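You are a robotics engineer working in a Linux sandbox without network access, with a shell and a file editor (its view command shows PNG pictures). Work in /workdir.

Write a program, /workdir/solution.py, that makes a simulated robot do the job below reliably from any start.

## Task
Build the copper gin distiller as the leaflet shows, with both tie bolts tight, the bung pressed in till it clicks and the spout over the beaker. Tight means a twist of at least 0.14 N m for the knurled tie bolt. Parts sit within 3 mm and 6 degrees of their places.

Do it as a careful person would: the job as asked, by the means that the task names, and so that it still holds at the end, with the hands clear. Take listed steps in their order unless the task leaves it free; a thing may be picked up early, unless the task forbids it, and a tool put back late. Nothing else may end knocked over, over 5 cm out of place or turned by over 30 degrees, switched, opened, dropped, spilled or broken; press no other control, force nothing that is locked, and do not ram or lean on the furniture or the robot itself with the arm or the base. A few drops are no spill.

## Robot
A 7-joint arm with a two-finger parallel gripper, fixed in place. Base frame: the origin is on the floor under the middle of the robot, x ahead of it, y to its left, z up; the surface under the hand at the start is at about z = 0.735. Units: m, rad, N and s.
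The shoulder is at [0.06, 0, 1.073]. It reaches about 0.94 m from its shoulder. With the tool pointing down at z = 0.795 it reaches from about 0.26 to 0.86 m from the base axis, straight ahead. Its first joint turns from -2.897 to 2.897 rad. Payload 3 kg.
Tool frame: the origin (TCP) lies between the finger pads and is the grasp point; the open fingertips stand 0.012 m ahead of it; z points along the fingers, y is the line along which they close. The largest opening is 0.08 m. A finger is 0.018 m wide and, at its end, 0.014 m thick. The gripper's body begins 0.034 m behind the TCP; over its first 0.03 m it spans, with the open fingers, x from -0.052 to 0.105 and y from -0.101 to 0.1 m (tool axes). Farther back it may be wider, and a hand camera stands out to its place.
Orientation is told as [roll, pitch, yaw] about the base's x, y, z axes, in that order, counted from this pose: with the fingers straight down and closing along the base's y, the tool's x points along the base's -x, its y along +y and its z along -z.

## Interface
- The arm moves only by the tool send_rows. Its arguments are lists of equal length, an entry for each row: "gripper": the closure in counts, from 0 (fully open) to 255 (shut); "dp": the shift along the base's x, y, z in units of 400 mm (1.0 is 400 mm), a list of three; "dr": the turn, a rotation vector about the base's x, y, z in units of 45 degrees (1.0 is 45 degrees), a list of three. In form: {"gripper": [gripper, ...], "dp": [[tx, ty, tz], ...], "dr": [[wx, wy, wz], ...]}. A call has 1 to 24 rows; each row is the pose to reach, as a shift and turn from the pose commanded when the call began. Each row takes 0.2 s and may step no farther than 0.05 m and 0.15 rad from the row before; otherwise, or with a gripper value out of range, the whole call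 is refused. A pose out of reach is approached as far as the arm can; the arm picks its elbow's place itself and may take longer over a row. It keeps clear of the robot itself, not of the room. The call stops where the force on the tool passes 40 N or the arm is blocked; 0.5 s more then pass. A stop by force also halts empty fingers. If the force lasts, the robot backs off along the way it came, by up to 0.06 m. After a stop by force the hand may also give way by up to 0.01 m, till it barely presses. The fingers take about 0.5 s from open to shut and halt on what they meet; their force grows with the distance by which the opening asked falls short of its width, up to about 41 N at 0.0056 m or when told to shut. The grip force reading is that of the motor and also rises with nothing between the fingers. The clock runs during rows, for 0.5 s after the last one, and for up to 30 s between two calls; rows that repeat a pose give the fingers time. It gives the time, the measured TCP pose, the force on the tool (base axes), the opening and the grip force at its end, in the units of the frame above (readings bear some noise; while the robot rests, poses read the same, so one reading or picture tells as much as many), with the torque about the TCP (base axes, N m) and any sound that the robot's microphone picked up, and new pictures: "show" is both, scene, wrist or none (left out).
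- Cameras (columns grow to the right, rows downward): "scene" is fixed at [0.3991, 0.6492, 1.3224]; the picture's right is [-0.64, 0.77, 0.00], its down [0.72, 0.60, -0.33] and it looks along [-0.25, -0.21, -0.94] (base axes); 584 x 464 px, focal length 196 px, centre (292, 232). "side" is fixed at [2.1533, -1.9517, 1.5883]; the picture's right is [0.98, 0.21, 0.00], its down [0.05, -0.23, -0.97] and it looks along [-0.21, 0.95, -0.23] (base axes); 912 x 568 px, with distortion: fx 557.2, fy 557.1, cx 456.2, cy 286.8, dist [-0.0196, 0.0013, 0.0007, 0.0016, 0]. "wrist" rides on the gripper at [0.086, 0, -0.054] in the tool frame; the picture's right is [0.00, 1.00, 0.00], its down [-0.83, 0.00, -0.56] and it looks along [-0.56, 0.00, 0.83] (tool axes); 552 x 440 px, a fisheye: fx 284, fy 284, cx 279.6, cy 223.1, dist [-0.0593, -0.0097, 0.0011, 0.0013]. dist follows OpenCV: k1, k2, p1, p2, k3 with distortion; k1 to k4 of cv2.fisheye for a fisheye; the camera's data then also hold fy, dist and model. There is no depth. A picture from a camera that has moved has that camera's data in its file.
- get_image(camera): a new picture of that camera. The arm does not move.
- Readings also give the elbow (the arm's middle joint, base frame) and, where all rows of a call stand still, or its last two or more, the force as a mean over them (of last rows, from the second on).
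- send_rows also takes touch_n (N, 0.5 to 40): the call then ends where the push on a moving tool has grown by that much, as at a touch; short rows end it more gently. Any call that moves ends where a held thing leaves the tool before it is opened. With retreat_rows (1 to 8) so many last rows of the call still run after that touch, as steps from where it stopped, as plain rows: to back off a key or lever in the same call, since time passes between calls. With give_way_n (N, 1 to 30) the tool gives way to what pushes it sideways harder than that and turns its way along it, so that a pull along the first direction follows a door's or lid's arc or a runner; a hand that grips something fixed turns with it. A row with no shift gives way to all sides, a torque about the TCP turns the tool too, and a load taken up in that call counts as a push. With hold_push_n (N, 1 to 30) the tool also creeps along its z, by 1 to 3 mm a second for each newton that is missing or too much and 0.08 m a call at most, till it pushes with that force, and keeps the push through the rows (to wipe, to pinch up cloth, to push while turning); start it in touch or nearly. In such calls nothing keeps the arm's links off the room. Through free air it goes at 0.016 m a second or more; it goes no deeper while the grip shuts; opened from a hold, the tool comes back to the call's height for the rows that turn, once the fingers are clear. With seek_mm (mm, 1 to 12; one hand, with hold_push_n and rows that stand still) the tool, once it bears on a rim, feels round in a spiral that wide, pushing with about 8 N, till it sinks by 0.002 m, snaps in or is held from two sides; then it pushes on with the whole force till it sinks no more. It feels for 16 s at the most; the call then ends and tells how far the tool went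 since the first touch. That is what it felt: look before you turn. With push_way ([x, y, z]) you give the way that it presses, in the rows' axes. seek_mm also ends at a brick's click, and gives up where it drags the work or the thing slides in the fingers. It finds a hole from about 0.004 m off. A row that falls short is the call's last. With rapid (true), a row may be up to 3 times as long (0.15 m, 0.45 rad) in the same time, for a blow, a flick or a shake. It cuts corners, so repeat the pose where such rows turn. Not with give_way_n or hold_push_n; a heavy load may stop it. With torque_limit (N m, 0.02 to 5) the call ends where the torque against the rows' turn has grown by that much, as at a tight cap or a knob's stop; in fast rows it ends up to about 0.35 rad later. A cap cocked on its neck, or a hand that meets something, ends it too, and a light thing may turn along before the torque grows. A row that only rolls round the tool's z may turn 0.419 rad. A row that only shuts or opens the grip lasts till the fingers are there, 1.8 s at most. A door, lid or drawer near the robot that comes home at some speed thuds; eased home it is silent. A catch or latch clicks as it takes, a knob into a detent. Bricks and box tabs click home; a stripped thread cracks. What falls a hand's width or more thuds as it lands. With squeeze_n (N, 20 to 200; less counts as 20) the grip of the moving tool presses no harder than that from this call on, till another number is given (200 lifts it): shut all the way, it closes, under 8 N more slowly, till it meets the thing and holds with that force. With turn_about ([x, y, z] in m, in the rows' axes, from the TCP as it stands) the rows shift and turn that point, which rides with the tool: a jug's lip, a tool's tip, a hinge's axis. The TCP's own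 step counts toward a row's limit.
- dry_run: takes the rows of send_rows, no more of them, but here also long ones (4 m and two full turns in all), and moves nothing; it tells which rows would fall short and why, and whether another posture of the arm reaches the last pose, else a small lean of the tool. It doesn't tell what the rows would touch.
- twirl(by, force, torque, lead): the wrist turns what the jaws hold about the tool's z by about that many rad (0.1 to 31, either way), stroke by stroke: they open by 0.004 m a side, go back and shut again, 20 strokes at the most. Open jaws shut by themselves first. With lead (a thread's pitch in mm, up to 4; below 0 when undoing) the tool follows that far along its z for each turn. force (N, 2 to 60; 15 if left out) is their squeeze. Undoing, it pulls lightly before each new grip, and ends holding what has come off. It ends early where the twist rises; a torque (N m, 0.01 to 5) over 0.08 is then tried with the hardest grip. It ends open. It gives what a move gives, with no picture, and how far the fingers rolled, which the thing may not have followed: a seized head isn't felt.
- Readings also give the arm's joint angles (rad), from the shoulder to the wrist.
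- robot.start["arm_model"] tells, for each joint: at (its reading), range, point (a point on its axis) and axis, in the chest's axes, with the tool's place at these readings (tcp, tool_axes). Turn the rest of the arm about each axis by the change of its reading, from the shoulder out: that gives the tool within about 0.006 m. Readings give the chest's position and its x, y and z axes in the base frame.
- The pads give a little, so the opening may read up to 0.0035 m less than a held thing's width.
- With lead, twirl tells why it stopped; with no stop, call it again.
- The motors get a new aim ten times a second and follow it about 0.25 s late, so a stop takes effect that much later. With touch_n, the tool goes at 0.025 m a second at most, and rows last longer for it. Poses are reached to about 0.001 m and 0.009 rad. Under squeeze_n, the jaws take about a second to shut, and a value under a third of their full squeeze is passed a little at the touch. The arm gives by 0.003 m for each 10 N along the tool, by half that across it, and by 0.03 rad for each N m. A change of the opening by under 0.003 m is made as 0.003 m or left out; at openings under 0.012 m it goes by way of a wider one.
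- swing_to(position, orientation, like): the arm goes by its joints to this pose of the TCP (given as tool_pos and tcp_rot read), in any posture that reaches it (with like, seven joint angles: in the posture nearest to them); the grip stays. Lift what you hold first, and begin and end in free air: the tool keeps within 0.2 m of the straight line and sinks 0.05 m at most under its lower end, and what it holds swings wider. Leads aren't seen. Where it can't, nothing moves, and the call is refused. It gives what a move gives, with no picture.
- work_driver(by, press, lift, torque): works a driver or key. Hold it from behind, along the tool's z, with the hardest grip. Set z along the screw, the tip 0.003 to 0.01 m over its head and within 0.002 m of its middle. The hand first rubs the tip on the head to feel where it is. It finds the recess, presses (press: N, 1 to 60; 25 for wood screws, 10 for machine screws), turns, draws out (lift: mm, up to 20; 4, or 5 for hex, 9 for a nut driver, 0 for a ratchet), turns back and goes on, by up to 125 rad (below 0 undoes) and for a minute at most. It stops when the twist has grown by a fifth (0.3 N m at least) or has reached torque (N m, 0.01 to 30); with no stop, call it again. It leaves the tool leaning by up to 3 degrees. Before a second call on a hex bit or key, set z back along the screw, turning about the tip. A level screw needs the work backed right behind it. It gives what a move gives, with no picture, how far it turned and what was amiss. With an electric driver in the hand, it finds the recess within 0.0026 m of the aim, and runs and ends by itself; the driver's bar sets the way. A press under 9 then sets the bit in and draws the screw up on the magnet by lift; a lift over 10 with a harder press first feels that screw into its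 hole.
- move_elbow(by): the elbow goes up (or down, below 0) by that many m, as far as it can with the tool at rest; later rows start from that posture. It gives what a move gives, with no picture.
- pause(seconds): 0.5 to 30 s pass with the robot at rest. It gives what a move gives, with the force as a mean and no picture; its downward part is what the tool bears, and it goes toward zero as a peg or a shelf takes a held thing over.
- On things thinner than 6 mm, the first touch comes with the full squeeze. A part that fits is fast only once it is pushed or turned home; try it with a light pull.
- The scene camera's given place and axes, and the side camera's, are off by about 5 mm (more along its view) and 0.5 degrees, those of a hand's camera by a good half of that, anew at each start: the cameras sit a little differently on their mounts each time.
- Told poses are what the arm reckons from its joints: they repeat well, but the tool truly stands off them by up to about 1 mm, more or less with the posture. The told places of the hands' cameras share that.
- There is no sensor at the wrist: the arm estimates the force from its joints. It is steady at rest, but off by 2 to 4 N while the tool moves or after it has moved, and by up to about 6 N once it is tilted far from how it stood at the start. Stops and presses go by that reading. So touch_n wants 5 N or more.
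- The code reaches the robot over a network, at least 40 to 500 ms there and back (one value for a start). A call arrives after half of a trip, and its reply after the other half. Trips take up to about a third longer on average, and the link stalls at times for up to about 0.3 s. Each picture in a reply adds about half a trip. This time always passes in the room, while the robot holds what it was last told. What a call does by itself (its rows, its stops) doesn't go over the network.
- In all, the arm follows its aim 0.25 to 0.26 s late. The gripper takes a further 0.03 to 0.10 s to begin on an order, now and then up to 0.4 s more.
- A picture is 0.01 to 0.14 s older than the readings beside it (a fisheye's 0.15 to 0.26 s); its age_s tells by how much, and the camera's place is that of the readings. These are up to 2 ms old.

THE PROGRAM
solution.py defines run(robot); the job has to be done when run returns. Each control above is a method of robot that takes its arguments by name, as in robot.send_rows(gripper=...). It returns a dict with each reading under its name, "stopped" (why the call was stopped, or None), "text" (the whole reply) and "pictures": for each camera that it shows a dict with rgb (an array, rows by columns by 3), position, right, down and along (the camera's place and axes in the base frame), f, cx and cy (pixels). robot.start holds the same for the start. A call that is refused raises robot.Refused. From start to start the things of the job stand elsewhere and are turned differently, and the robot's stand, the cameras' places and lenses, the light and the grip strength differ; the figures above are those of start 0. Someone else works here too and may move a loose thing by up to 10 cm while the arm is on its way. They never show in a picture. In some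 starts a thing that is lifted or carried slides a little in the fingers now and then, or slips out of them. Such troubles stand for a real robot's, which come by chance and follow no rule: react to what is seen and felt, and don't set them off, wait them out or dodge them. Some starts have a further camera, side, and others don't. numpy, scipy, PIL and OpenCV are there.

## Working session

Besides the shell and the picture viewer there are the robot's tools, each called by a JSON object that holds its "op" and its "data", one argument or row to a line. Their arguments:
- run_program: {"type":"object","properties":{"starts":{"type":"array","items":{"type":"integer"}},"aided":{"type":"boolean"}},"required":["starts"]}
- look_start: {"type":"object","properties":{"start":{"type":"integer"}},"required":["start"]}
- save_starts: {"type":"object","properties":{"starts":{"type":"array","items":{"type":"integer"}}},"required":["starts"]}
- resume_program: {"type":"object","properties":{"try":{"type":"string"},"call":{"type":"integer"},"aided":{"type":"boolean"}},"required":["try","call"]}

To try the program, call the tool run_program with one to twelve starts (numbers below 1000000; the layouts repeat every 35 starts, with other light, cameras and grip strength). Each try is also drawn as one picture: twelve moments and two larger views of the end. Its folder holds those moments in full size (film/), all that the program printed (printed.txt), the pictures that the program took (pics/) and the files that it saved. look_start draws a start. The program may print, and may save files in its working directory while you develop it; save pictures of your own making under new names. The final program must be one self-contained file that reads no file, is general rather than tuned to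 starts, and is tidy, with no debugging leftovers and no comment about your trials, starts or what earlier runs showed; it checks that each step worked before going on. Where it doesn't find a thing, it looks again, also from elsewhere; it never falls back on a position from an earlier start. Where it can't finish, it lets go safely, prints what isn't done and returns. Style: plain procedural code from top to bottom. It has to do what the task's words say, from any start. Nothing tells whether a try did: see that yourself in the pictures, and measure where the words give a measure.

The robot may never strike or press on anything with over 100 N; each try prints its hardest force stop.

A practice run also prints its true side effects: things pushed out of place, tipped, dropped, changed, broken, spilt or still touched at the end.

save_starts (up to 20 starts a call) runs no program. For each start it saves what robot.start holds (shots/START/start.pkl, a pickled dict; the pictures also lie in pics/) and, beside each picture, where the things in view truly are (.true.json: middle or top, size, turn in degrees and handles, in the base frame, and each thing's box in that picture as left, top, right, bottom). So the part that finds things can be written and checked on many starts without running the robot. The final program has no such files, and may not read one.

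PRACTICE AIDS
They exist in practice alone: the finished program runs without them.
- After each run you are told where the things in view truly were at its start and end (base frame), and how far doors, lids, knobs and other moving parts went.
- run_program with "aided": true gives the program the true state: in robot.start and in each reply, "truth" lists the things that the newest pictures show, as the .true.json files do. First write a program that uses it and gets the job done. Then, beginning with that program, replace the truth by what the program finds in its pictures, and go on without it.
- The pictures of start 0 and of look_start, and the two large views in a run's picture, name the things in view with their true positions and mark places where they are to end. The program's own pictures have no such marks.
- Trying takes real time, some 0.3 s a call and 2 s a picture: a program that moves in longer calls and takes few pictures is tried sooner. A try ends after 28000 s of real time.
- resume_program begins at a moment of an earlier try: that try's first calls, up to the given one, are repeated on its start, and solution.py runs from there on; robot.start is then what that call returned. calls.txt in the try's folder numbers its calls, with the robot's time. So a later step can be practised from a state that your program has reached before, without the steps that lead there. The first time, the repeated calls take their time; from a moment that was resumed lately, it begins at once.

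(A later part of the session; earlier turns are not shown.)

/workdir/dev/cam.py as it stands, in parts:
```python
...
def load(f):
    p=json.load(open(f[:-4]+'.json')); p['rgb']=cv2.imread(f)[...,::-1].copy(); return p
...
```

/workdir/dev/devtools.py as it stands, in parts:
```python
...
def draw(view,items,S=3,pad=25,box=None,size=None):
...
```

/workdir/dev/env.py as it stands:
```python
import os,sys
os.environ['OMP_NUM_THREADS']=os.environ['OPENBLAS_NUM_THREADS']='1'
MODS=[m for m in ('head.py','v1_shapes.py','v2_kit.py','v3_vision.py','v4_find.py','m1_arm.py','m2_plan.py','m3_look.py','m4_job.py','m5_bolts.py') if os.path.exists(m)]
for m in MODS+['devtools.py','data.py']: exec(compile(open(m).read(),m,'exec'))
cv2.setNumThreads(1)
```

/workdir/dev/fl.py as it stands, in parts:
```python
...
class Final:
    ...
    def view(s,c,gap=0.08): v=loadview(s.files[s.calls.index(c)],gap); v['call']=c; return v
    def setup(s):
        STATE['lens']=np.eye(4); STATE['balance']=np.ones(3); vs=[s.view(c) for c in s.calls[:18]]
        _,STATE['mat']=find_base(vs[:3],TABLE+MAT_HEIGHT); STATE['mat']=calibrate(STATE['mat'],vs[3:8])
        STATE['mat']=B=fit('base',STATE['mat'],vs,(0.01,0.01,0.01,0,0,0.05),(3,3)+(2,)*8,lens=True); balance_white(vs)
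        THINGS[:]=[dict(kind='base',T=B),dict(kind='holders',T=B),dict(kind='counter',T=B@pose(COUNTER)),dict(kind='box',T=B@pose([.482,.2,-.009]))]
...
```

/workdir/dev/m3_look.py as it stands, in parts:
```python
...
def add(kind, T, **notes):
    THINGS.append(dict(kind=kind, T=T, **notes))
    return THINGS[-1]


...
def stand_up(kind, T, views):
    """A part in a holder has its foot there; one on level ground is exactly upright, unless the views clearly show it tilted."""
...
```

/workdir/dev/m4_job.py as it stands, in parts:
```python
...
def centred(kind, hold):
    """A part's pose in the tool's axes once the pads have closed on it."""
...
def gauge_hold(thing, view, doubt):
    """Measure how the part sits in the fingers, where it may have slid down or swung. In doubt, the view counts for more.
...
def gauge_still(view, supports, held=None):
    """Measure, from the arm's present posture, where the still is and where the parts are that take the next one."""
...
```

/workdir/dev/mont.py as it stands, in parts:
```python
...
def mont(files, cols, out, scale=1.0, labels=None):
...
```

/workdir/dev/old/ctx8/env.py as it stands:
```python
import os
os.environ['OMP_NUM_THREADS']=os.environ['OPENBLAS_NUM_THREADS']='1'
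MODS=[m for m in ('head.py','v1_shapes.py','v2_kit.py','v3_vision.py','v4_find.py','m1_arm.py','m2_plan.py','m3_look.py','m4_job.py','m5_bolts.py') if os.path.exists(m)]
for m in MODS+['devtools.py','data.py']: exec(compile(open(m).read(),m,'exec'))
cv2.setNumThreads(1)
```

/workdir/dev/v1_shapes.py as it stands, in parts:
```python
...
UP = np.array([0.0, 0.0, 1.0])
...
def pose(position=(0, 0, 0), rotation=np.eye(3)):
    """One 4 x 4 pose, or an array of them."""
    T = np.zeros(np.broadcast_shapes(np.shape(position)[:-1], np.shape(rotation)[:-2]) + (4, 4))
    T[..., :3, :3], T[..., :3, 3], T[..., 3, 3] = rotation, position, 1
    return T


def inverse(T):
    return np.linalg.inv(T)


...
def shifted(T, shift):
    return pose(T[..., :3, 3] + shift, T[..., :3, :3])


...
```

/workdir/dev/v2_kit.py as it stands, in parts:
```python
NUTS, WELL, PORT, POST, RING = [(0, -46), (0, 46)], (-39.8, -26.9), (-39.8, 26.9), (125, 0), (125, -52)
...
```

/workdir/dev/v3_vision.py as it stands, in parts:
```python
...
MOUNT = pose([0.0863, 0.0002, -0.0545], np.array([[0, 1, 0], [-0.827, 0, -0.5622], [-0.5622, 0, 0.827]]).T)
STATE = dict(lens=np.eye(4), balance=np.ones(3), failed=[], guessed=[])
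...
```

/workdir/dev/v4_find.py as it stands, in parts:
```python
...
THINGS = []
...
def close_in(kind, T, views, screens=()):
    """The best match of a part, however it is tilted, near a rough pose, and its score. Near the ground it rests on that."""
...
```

View /workdir/dev/m1.png

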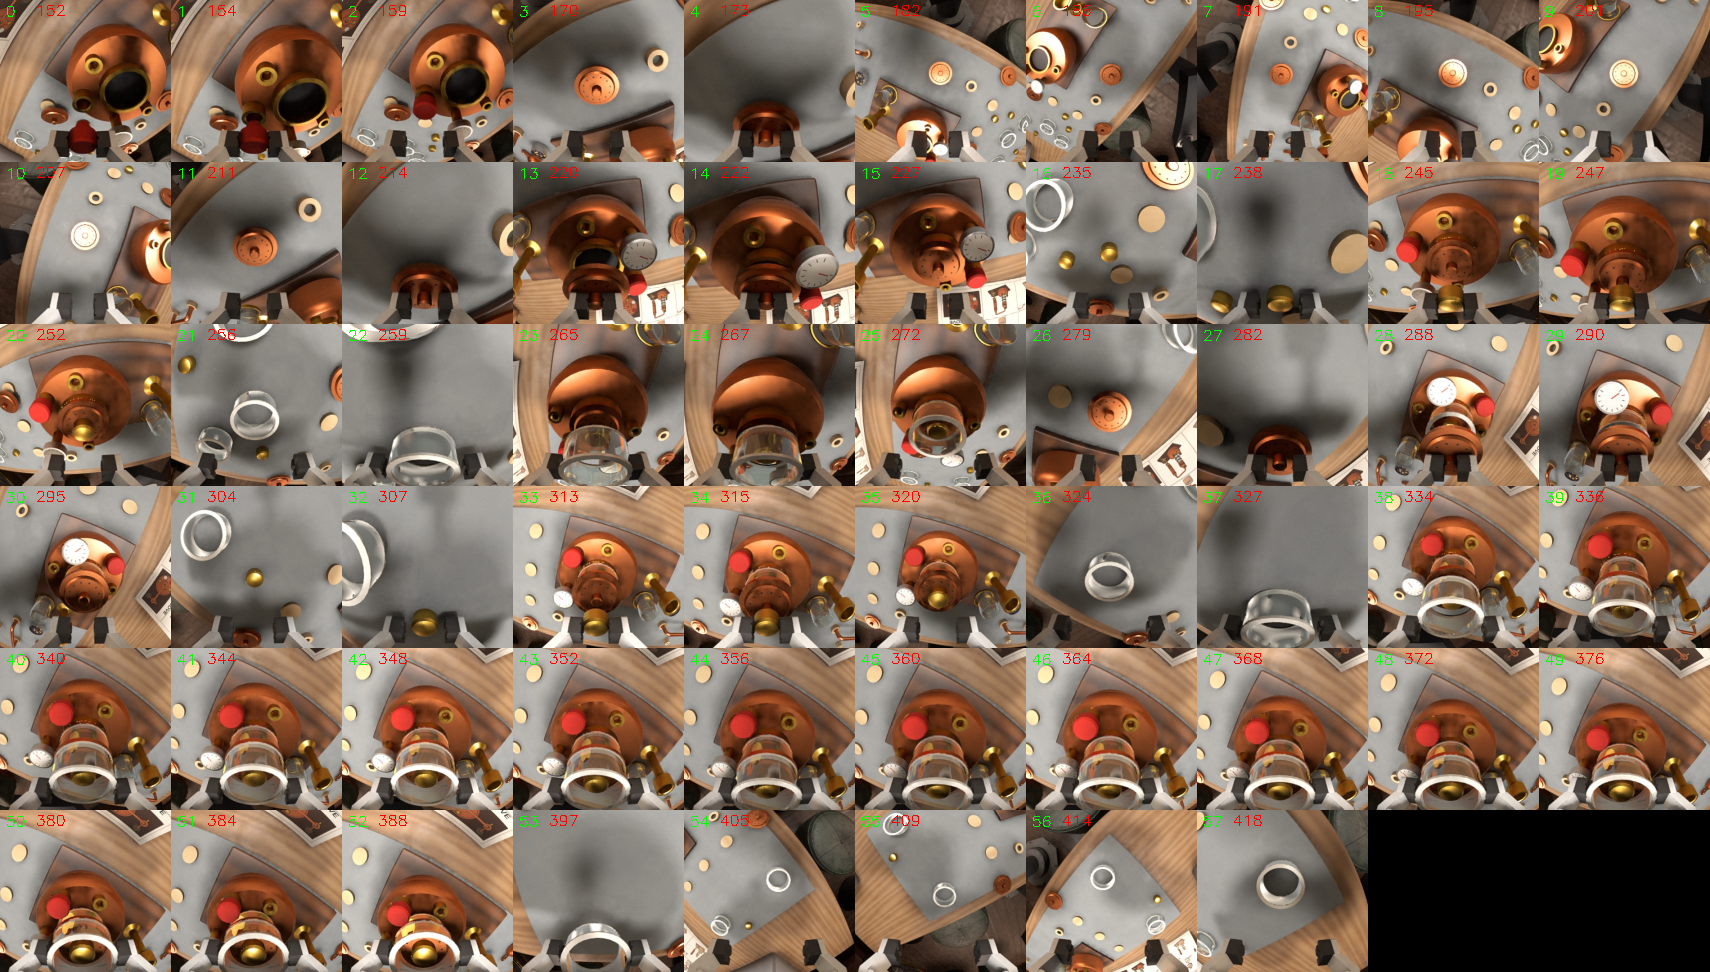

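View /tmp/ends.png

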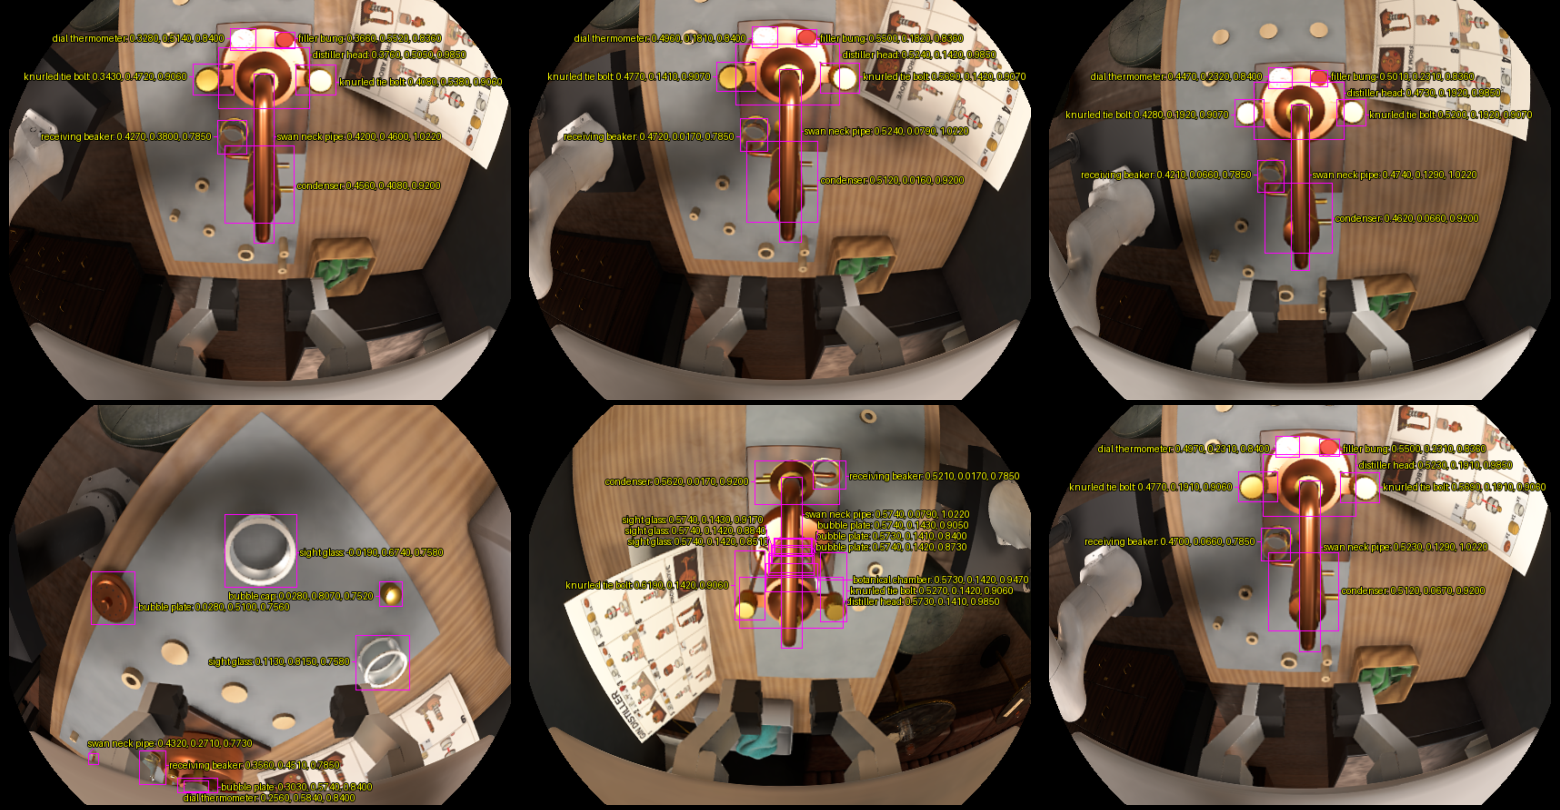

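```bash
cd /workdir/dev; cat > t_s60.py <<'E'
exec(open('fl.py').read())
F=Final('035_start60')
if os.path.exists('s60.pkl'):
    S,TH=pickle.load(open('s60.pkl','rb')); STATE.update(S); THINGS[:]=TH
else:
    F.setup(); pickle.dump((dict(STATE),list(THINGS)),open('s60.pkl','wb'))
B=THINGS[0]['T'].copy()
for k,p in (('beaker',(*RING,14)),('thermometer',(*WELL,78)),('bung',(*PORT,79.8)),('plate',(0,0,84.2)),('cap',(0,0,97.2)),('glass',(0,0,93.2)),('plate',(0,0,117.3)),('cap',(0,0,130.3))):
    add(k,B@pose(np.array(p)/1000),placed=True)
plate=THINGS[-2]
tool=lambda v:v['told']@inverse(MOUNT)
vs=[F.view(324,0.066),F.view(327,0.066)]
t=tool(vs[1]); T=pose([*t[:2,3],B[2,3]]); T=stand_up('glass',close_in('glass',T,vs)[1],vs)
g=add('glass',T,hold=centred('glass',inverse(t)@T),doubt=False,width=0.055)
step=dict(kind='glass',on=[plate],at=np.array([0,0,.009]),spin=0,depth=.004,proud=0)
mm=lambda v:np.round(np.array(v)*1000,1).tolist()
ims=[]
for n,c in enumerate([334,336]+list(range(340,389,4))):
    v=F.view(c,0.055); STATE['tool']=tool(v)
    ok=gauge_hold(g,v,(n-1)%6==1); gauge_still(v,[plate],g)
    print(c,ok,round(g['score'],2),'tool',mm((tool(v)-B)[:3,3]),'glass',mm((g['T']-THINGS[0]['T'])[:3,3]),'base',mm((THINGS[0]['T']-B)[:3,3]),'plate',mm((plate['T']-THINGS[0]['T'])[:3,3]))
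    if c in (334,336,340,360,388): ims.append(draw(v,[('glass',g['T']),('plate',plate['T'])],box=(170,170,390,400),S=2.5))
mont(ims,3,'m1.png')
E
timeout 120 python t_s60.py
```

```text
334 False 0.24 tool [-0.4, 1.5, 178.0] glass [-317.7, 111.9, -0.2] base [0.2, 0.1, 0.1] plate [0.2, 0.1, 117.3]
336 False 0.2 tool [0.4, 0.9, 164.8] glass [-317.9, 112.0, -0.2] base [0.3, 0.0, 0.1] plate [0.2, -0.0, 117.3]
340 True 0.33 tool [0.9, 2.7, 160.9] glass [0.7, 2.8, 133.0] base [0.3, -0.1, 0.1] plate [0.3, 0.3, 117.3]
344 True 0.75 tool [1.5, 3.2, 160.8] glass [2.1, 4.0, 125.6] base [0.3, 0.1, 0.3] plate [0.5, 0.3, 117.3]
348 True 0.69 tool [2.0, 4.9, 160.6] glass [2.7, 6.4, 125.2] base [0.3, 0.0, 0.2] plate [0.5, 0.2, 117.3]
352 True 0.62 tool [2.6, 7.0, 156.6] glass [3.2, 8.5, 126.0] base [0.5, 0.4, 0.4] plate [0.5, 0.2, 117.3]
356 True 0.52 tool [2.7, 7.1, 149.8] glass [3.4, 8.5, 127.0] base [0.6, 0.6, 0.3] plate [0.5, 0.2, 117.3]
360 True 0.49 tool [3.4, 10.1, 150.7] glass [3.8, 10.8, 127.8] base [0.7, 0.8, 0.3] plate [0.5, 0.2, 117.3]
364 True 0.6 tool [3.6, 10.1, 150.6] glass [3.1, 9.3, 128.3] base [0.6, 0.7, 0.1] plate [0.5, 0.2, 117.3]
368 True 0.45 tool [4.8, 13.2, 151.2] glass [4.8, 13.2, 128.7] base [0.6, 0.9, 0.1] plate [0.5, 0.2, 117.3]
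372 True 0.37 tool [5.9, 15.2, 151.2] glass [5.9, 15.5, 128.5] base [0.9, 1.2, 0.1] plate [0.5, 0.2, 117.3]
376 True 0.4 tool [6.9, 18.4, 150.7] glass [6.9, 19.1, 131.1] base [0.8, 1.3, 0.2] plate [0.5, 0.2, 117.3]
380 True 0.34 tool [9.7, 24.2, 149.8] glass [9.9, 25.2, 130.1] base [0.6, 1.2, 0.2] plate [0.6, 0.2, 117.3]
384 True 0.32 tool [12.2, 28.8, 148.0] glass [11.6, 29.4, 130.9] base [0.9, 1.5, 0.4] plate [0.5, 0.2, 117.3]
388 True 0.41 tool [13.9, 31.7, 145.9] glass [12.6, 28.7, 124.6] base [0.9, 1.5, 0.4] plate [0.5, 0.2, 117.3]
```

View /workdir/dev/m1.png

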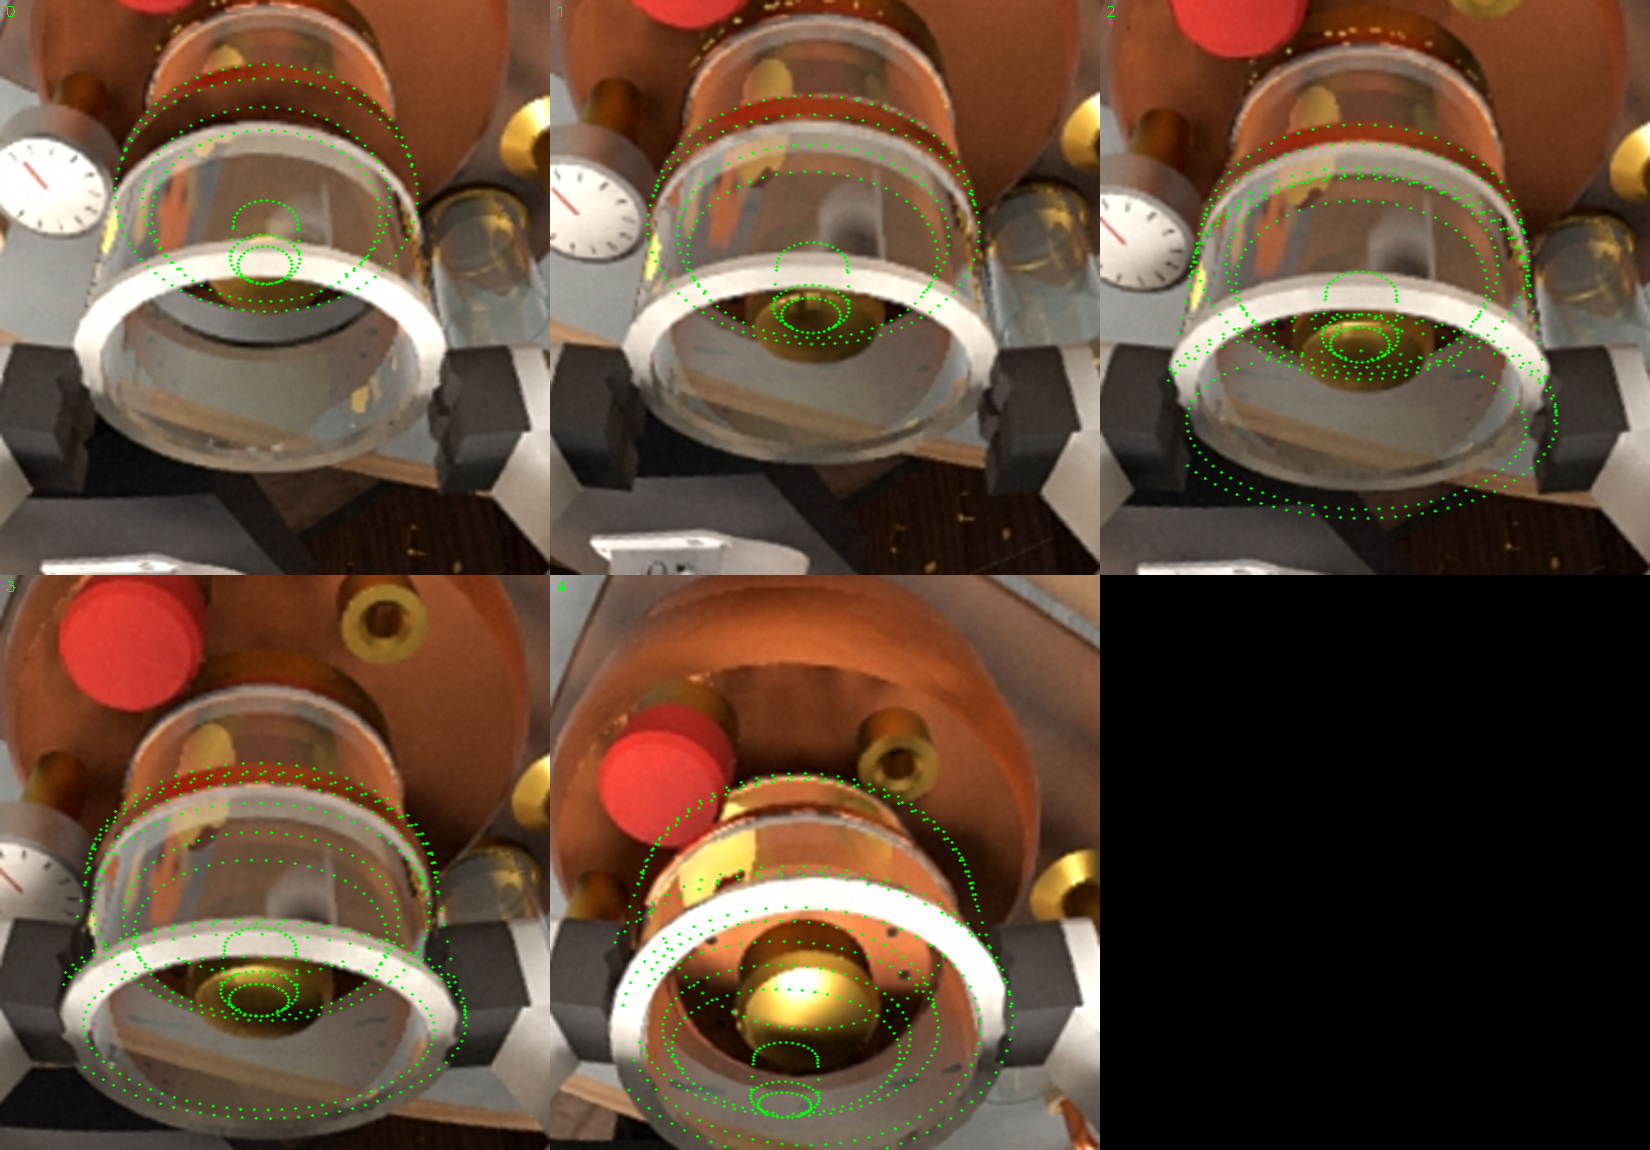

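```bash
cd /workdir/dev; timeout 100 python - <<'E'
s=open('t_s60.py').read()
s=s.replace("ok=gauge_hold(g,v,(n-1)%6==1);","ok=0; g['score']=0; g['T']=tool(v)@g['hold'];").replace("mont(ims,3,'m1.png')","")
for dz in (0,-0.002):
    print('hold frozen',dz)
    exec(s.replace("step=dict(","g['hold']=inverse(t)@shifted(t@g['hold'],%f*UP)\nstep=dict("%dz))
print('as in aim')
exec(open('t_s60.py').read().replace("ok=gauge_hold(g,v,(n-1)%6==1);","ok=gauge_hold(g,v,(n-1)%6==1) or gauge_hold(g,v,True);").replace("mont(ims,3,'m1.png')",""))
E
```

```text
hold frozen 0
334 0 0 tool [-0.4, 1.5, 178.0] glass [-0.7, 0.8, 155.7] base [0.2, 0.1, 0.1] plate [0.2, 0.1, 117.3]
336 0 0 tool [0.4, 0.9, 164.8] glass [-0.6, -1.0, 142.6] base [0.3, 0.0, 0.1] plate [0.2, -0.0, 117.3]
340 0 0 tool [0.9, 2.7, 160.9] glass [0.3, 1.9, 138.6] base [0.3, -0.1, 0.1] plate [0.4, 0.4, 117.3]
344 0 0 tool [1.5, 3.2, 160.8] glass [1.2, 3.1, 138.3] base [0.3, 0.1, 0.3] plate [0.7, 0.7, 117.2]
348 0 0 tool [2.0, 4.9, 160.6] glass [1.8, 5.2, 138.2] base [0.3, 0.1, 0.2] plate [0.8, 0.6, 117.2]
352 0 0 tool [2.6, 7.0, 156.6] glass [2.4, 7.3, 134.0] base [0.5, 0.4, 0.4] plate [0.9, 0.5, 117.3]
356 0 0 tool [2.7, 7.1, 149.8] glass [2.3, 7.3, 127.3] base [0.6, 0.6, 0.3] plate [0.9, 0.5, 117.3]
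360 0 0 tool [3.4, 10.1, 150.7] glass [2.8, 9.6, 128.3] base [0.7, 0.8, 0.3] plate [0.8, 0.5, 117.3]
364 0 0 tool [3.6, 10.1, 150.6] glass [3.1, 9.8, 128.2] base [0.6, 0.8, 0.1] plate [0.8, 0.5, 117.3]
368 0 0 tool [4.8, 13.2, 151.2] glass [4.7, 13.8, 128.9] base [0.6, 0.9, 0.2] plate [0.8, 0.5, 117.3]
372 0 0 tool [5.9, 15.2, 151.2] glass [5.9, 16.0, 128.9] base [0.9, 1.2, 0.2] plate [0.8, 0.5, 117.3]
376 0 0 tool [6.9, 18.4, 150.7] glass [7.3, 19.5, 128.5] base [0.8, 1.4, 0.2] plate [0.9, 0.5, 117.3]
380 0 0 tool [9.7, 24.2, 149.8] glass [10.4, 25.7, 127.6] base [0.6, 1.2, 0.2] plate [0.8, 0.5, 117.3]
384 0 0 tool [12.2, 28.8, 148.0] glass [12.4, 29.9, 125.5] base [0.9, 1.5, 0.4] plate [0.8, 0.6, 117.3]
388 0 0 tool [13.9, 31.7, 145.9] glass [14.1, 32.8, 123.5] base [0.9, 1.5, 0.4] plate [0.9, 0.5, 117.3]
hold frozen -0.002
334 0 0 tool [-0.4, 1.5, 178.0] glass [-0.7, 0.8, 153.7] base [0.2, 0.1, 0.1] plate [0.2, 0.1, 117.3]
336 0 0 tool [0.4, 0.9, 164.8] glass [-0.7, -1.2, 140.6] base [0.3, 0.0, 0.1] plate [0.2, -0.0, 117.3]
340 0 0 tool [0.9, 2.7, 160.9] glass [0.2, 1.8, 136.6] base [0.3, -0.1, 0.1] plate [0.4, 0.4, 117.3]
344 0 0 tool [1.5, 3.2, 160.8] glass [1.2, 3.2, 136.3] base [0.3, 0.1, 0.3] plate [0.7, 0.7, 117.3]
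348 0 0 tool [2.0, 4.9, 160.6] glass [1.8, 5.3, 136.2] base [0.3, 0.0, 0.2] plate [0.8, 0.7, 117.2]
352 0 0 tool [2.6, 7.0, 156.6] glass [2.4, 7.5, 132.0] base [0.5, 0.4, 0.4] plate [1.0, 0.5, 117.3]
356 0 0 tool [2.7, 7.1, 149.8] glass [2.4, 7.5, 125.3] base [0.6, 0.6, 0.3] plate [0.9, 0.5, 117.3]
360 0 0 tool [3.4, 10.1, 150.7] glass [2.8, 9.7, 126.3] base [0.7, 0.8, 0.3] plate [0.9, 0.5, 117.3]
364 0 0 tool [3.6, 10.1, 150.6] glass [3.1, 9.9, 126.2] base [0.6, 0.7, 0.1] plate [0.9, 0.5, 117.3]
368 0 0 tool [4.8, 13.2, 151.2] glass [4.8, 14.0, 126.9] base [0.6, 0.9, 0.2] plate [0.9, 0.5, 117.3]
372 0 0 tool [5.9, 15.2, 151.2] glass [5.9, 16.3, 126.9] base [0.9, 1.2, 0.2] plate [0.9, 0.5, 117.3]
376 0 0 tool [6.9, 18.4, 150.7] glass [7.4, 19.8, 126.6] base [0.8, 1.3, 0.2] plate [0.9, 0.5, 117.3]
380 0 0 tool [9.7, 24.2, 149.8] glass [10.6, 26.0, 125.6] base [0.6, 1.2, 0.2] plate [0.9, 0.5, 117.3]
384 0 0 tool [12.2, 28.8, 148.0] glass [12.5, 30.1, 123.6] base [0.9, 1.5, 0.4] plate [0.8, 0.6, 117.2]
388 0 0 tool [13.9, 31.7, 145.9] glass [14.2, 33.1, 121.5] base [0.9, 1.5, 0.4] plate [0.9, 0.7, 117.2]
as in aim
334 True 0.28 tool [-0.4, 1.5, 178.0] glass [-0.4, 2.5, 162.4] base [0.2, 0.1, 0.1] plate [0.2, 0.1, 117.3]
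336 True 0.31 tool [0.4, 0.9, 164.8] glass [0.2, 1.0, 152.4] base [0.3, 0.0, 0.1] plate [0.2, -0.0, 117.3]
340 True 0.35 tool [0.9, 2.7, 160.9] glass [0.6, 2.0, 153.3] base [0.3, -0.1, 0.1] plate [0.3, 0.4, 117.3]
344 True 0.35 tool [1.5, 3.2, 160.8] glass [1.2, 2.6, 152.9] base [0.3, 0.1, 0.3] plate [0.6, 0.8, 117.3]
348 True 0.27 tool [2.0, 4.9, 160.6] glass [1.6, 4.1, 156.7] base [0.3, 0.0, 0.2] plate [0.7, 0.7, 117.2]
352 True 0.39 tool [2.6, 7.0, 156.6] glass [2.2, 5.9, 152.4] base [0.5, 0.4, 0.4] plate [0.7, 0.7, 117.2]
356 True 0.33 tool [2.7, 7.1, 149.8] glass [2.0, 5.8, 153.4] base [0.6, 0.6, 0.3] plate [0.9, 0.9, 117.2]
360 True 0.36 tool [3.4, 10.1, 150.7] glass [2.6, 8.6, 154.6] base [0.7, 0.8, 0.3] plate [1.0, 1.0, 117.2]
364 True 0.43 tool [3.6, 10.1, 150.6] glass [3.1, 8.5, 157.1] base [0.6, 0.7, 0.1] plate [1.0, 0.9, 117.2]
368 True 0.34 tool [4.8, 13.2, 151.2] glass [4.2, 11.1, 157.6] base [0.6, 0.9, 0.2] plate [0.9, 0.7, 117.3]
372 True 0.36 tool [5.9, 15.2, 151.2] glass [5.0, 12.7, 156.5] base [0.9, 1.2, 0.2] plate [0.9, 0.9, 117.2]
376 True 0.29 tool [6.9, 18.4, 150.7] glass [5.8, 15.1, 157.0] base [0.8, 1.4, 0.2] plate [1.1, 1.0, 117.2]
380 True 0.29 tool [9.7, 24.2, 149.8] glass [8.5, 21.0, 155.9] base [0.6, 1.2, 0.2] plate [0.9, 1.1, 117.2]
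384 True 0.24 tool [12.2, 28.8, 148.0] glass [10.8, 25.3, 154.0] base [0.9, 1.5, 0.5] plate [0.8, 1.2, 117.2]
388 True 0.25 tool [13.9, 31.7, 145.9] glass [12.4, 28.7, 151.9] base [0.9, 1.5, 0.5] plate [0.7, 1.1, 117.2]
```

```bash
cd /workdir; cmp solution.py dev/old/final_035.py && echo same; wc -l solution.py; python3 -c "import ast;ast.parse(open('solution.py').read());print('ok')"; ls; ls dev | head -80; grep -n "open(\|np.load\|pickle\|imwrite\|truth" solution.py | head
```

```text
same
1827 solution.py
ok
dev
pics
runs
shots
solution.py
start0
a.txt
b.txt
bask.pkl
build.py
cal.pkl
cal_0.pkl
cal_1.pkl
cal_10.pkl
cal_11.pkl
cal_2.pkl
cal_3.pkl
cal_4.pkl
cal_5.pkl
cal_6.pkl
cal_7.pkl
cal_8.pkl
cal_9.pkl
cam.py
cand_0.pkl
cand_1.pkl
cand_10.pkl
cand_11.pkl
cand_2.pkl
cand_3.pkl
cand_4.pkl
cand_5.pkl
cand_6.pkl
cand_7.pkl
cand_8.pkl
cand_9.pkl
col.pkl
data.py
dbg.py
devtools.py
e1.py
ed.py
env.py
ex1.py
ex2.py
ex3.py
ex4.py
fake.py
fin.py
fix4.pkl
fl.py
h87.pkl
h93.pkl
head.py
kn2.py
knurl.py
l0.png
l1.png
l2.png
lay.py
lf.py
lg.sh
lib0.py
lib1.py
lq.sh
lz.sh
m1.png
m1_arm.py
m2.png
m2_plan.py
m3.png
m3_look.py
m4_job.py
m5_bolts.py
m_base.py
m_cal.py
m_col.py
m_parts.py
m_rods.py
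meas.py
mkres.py
mont.py
old
refine.py
res.py
```

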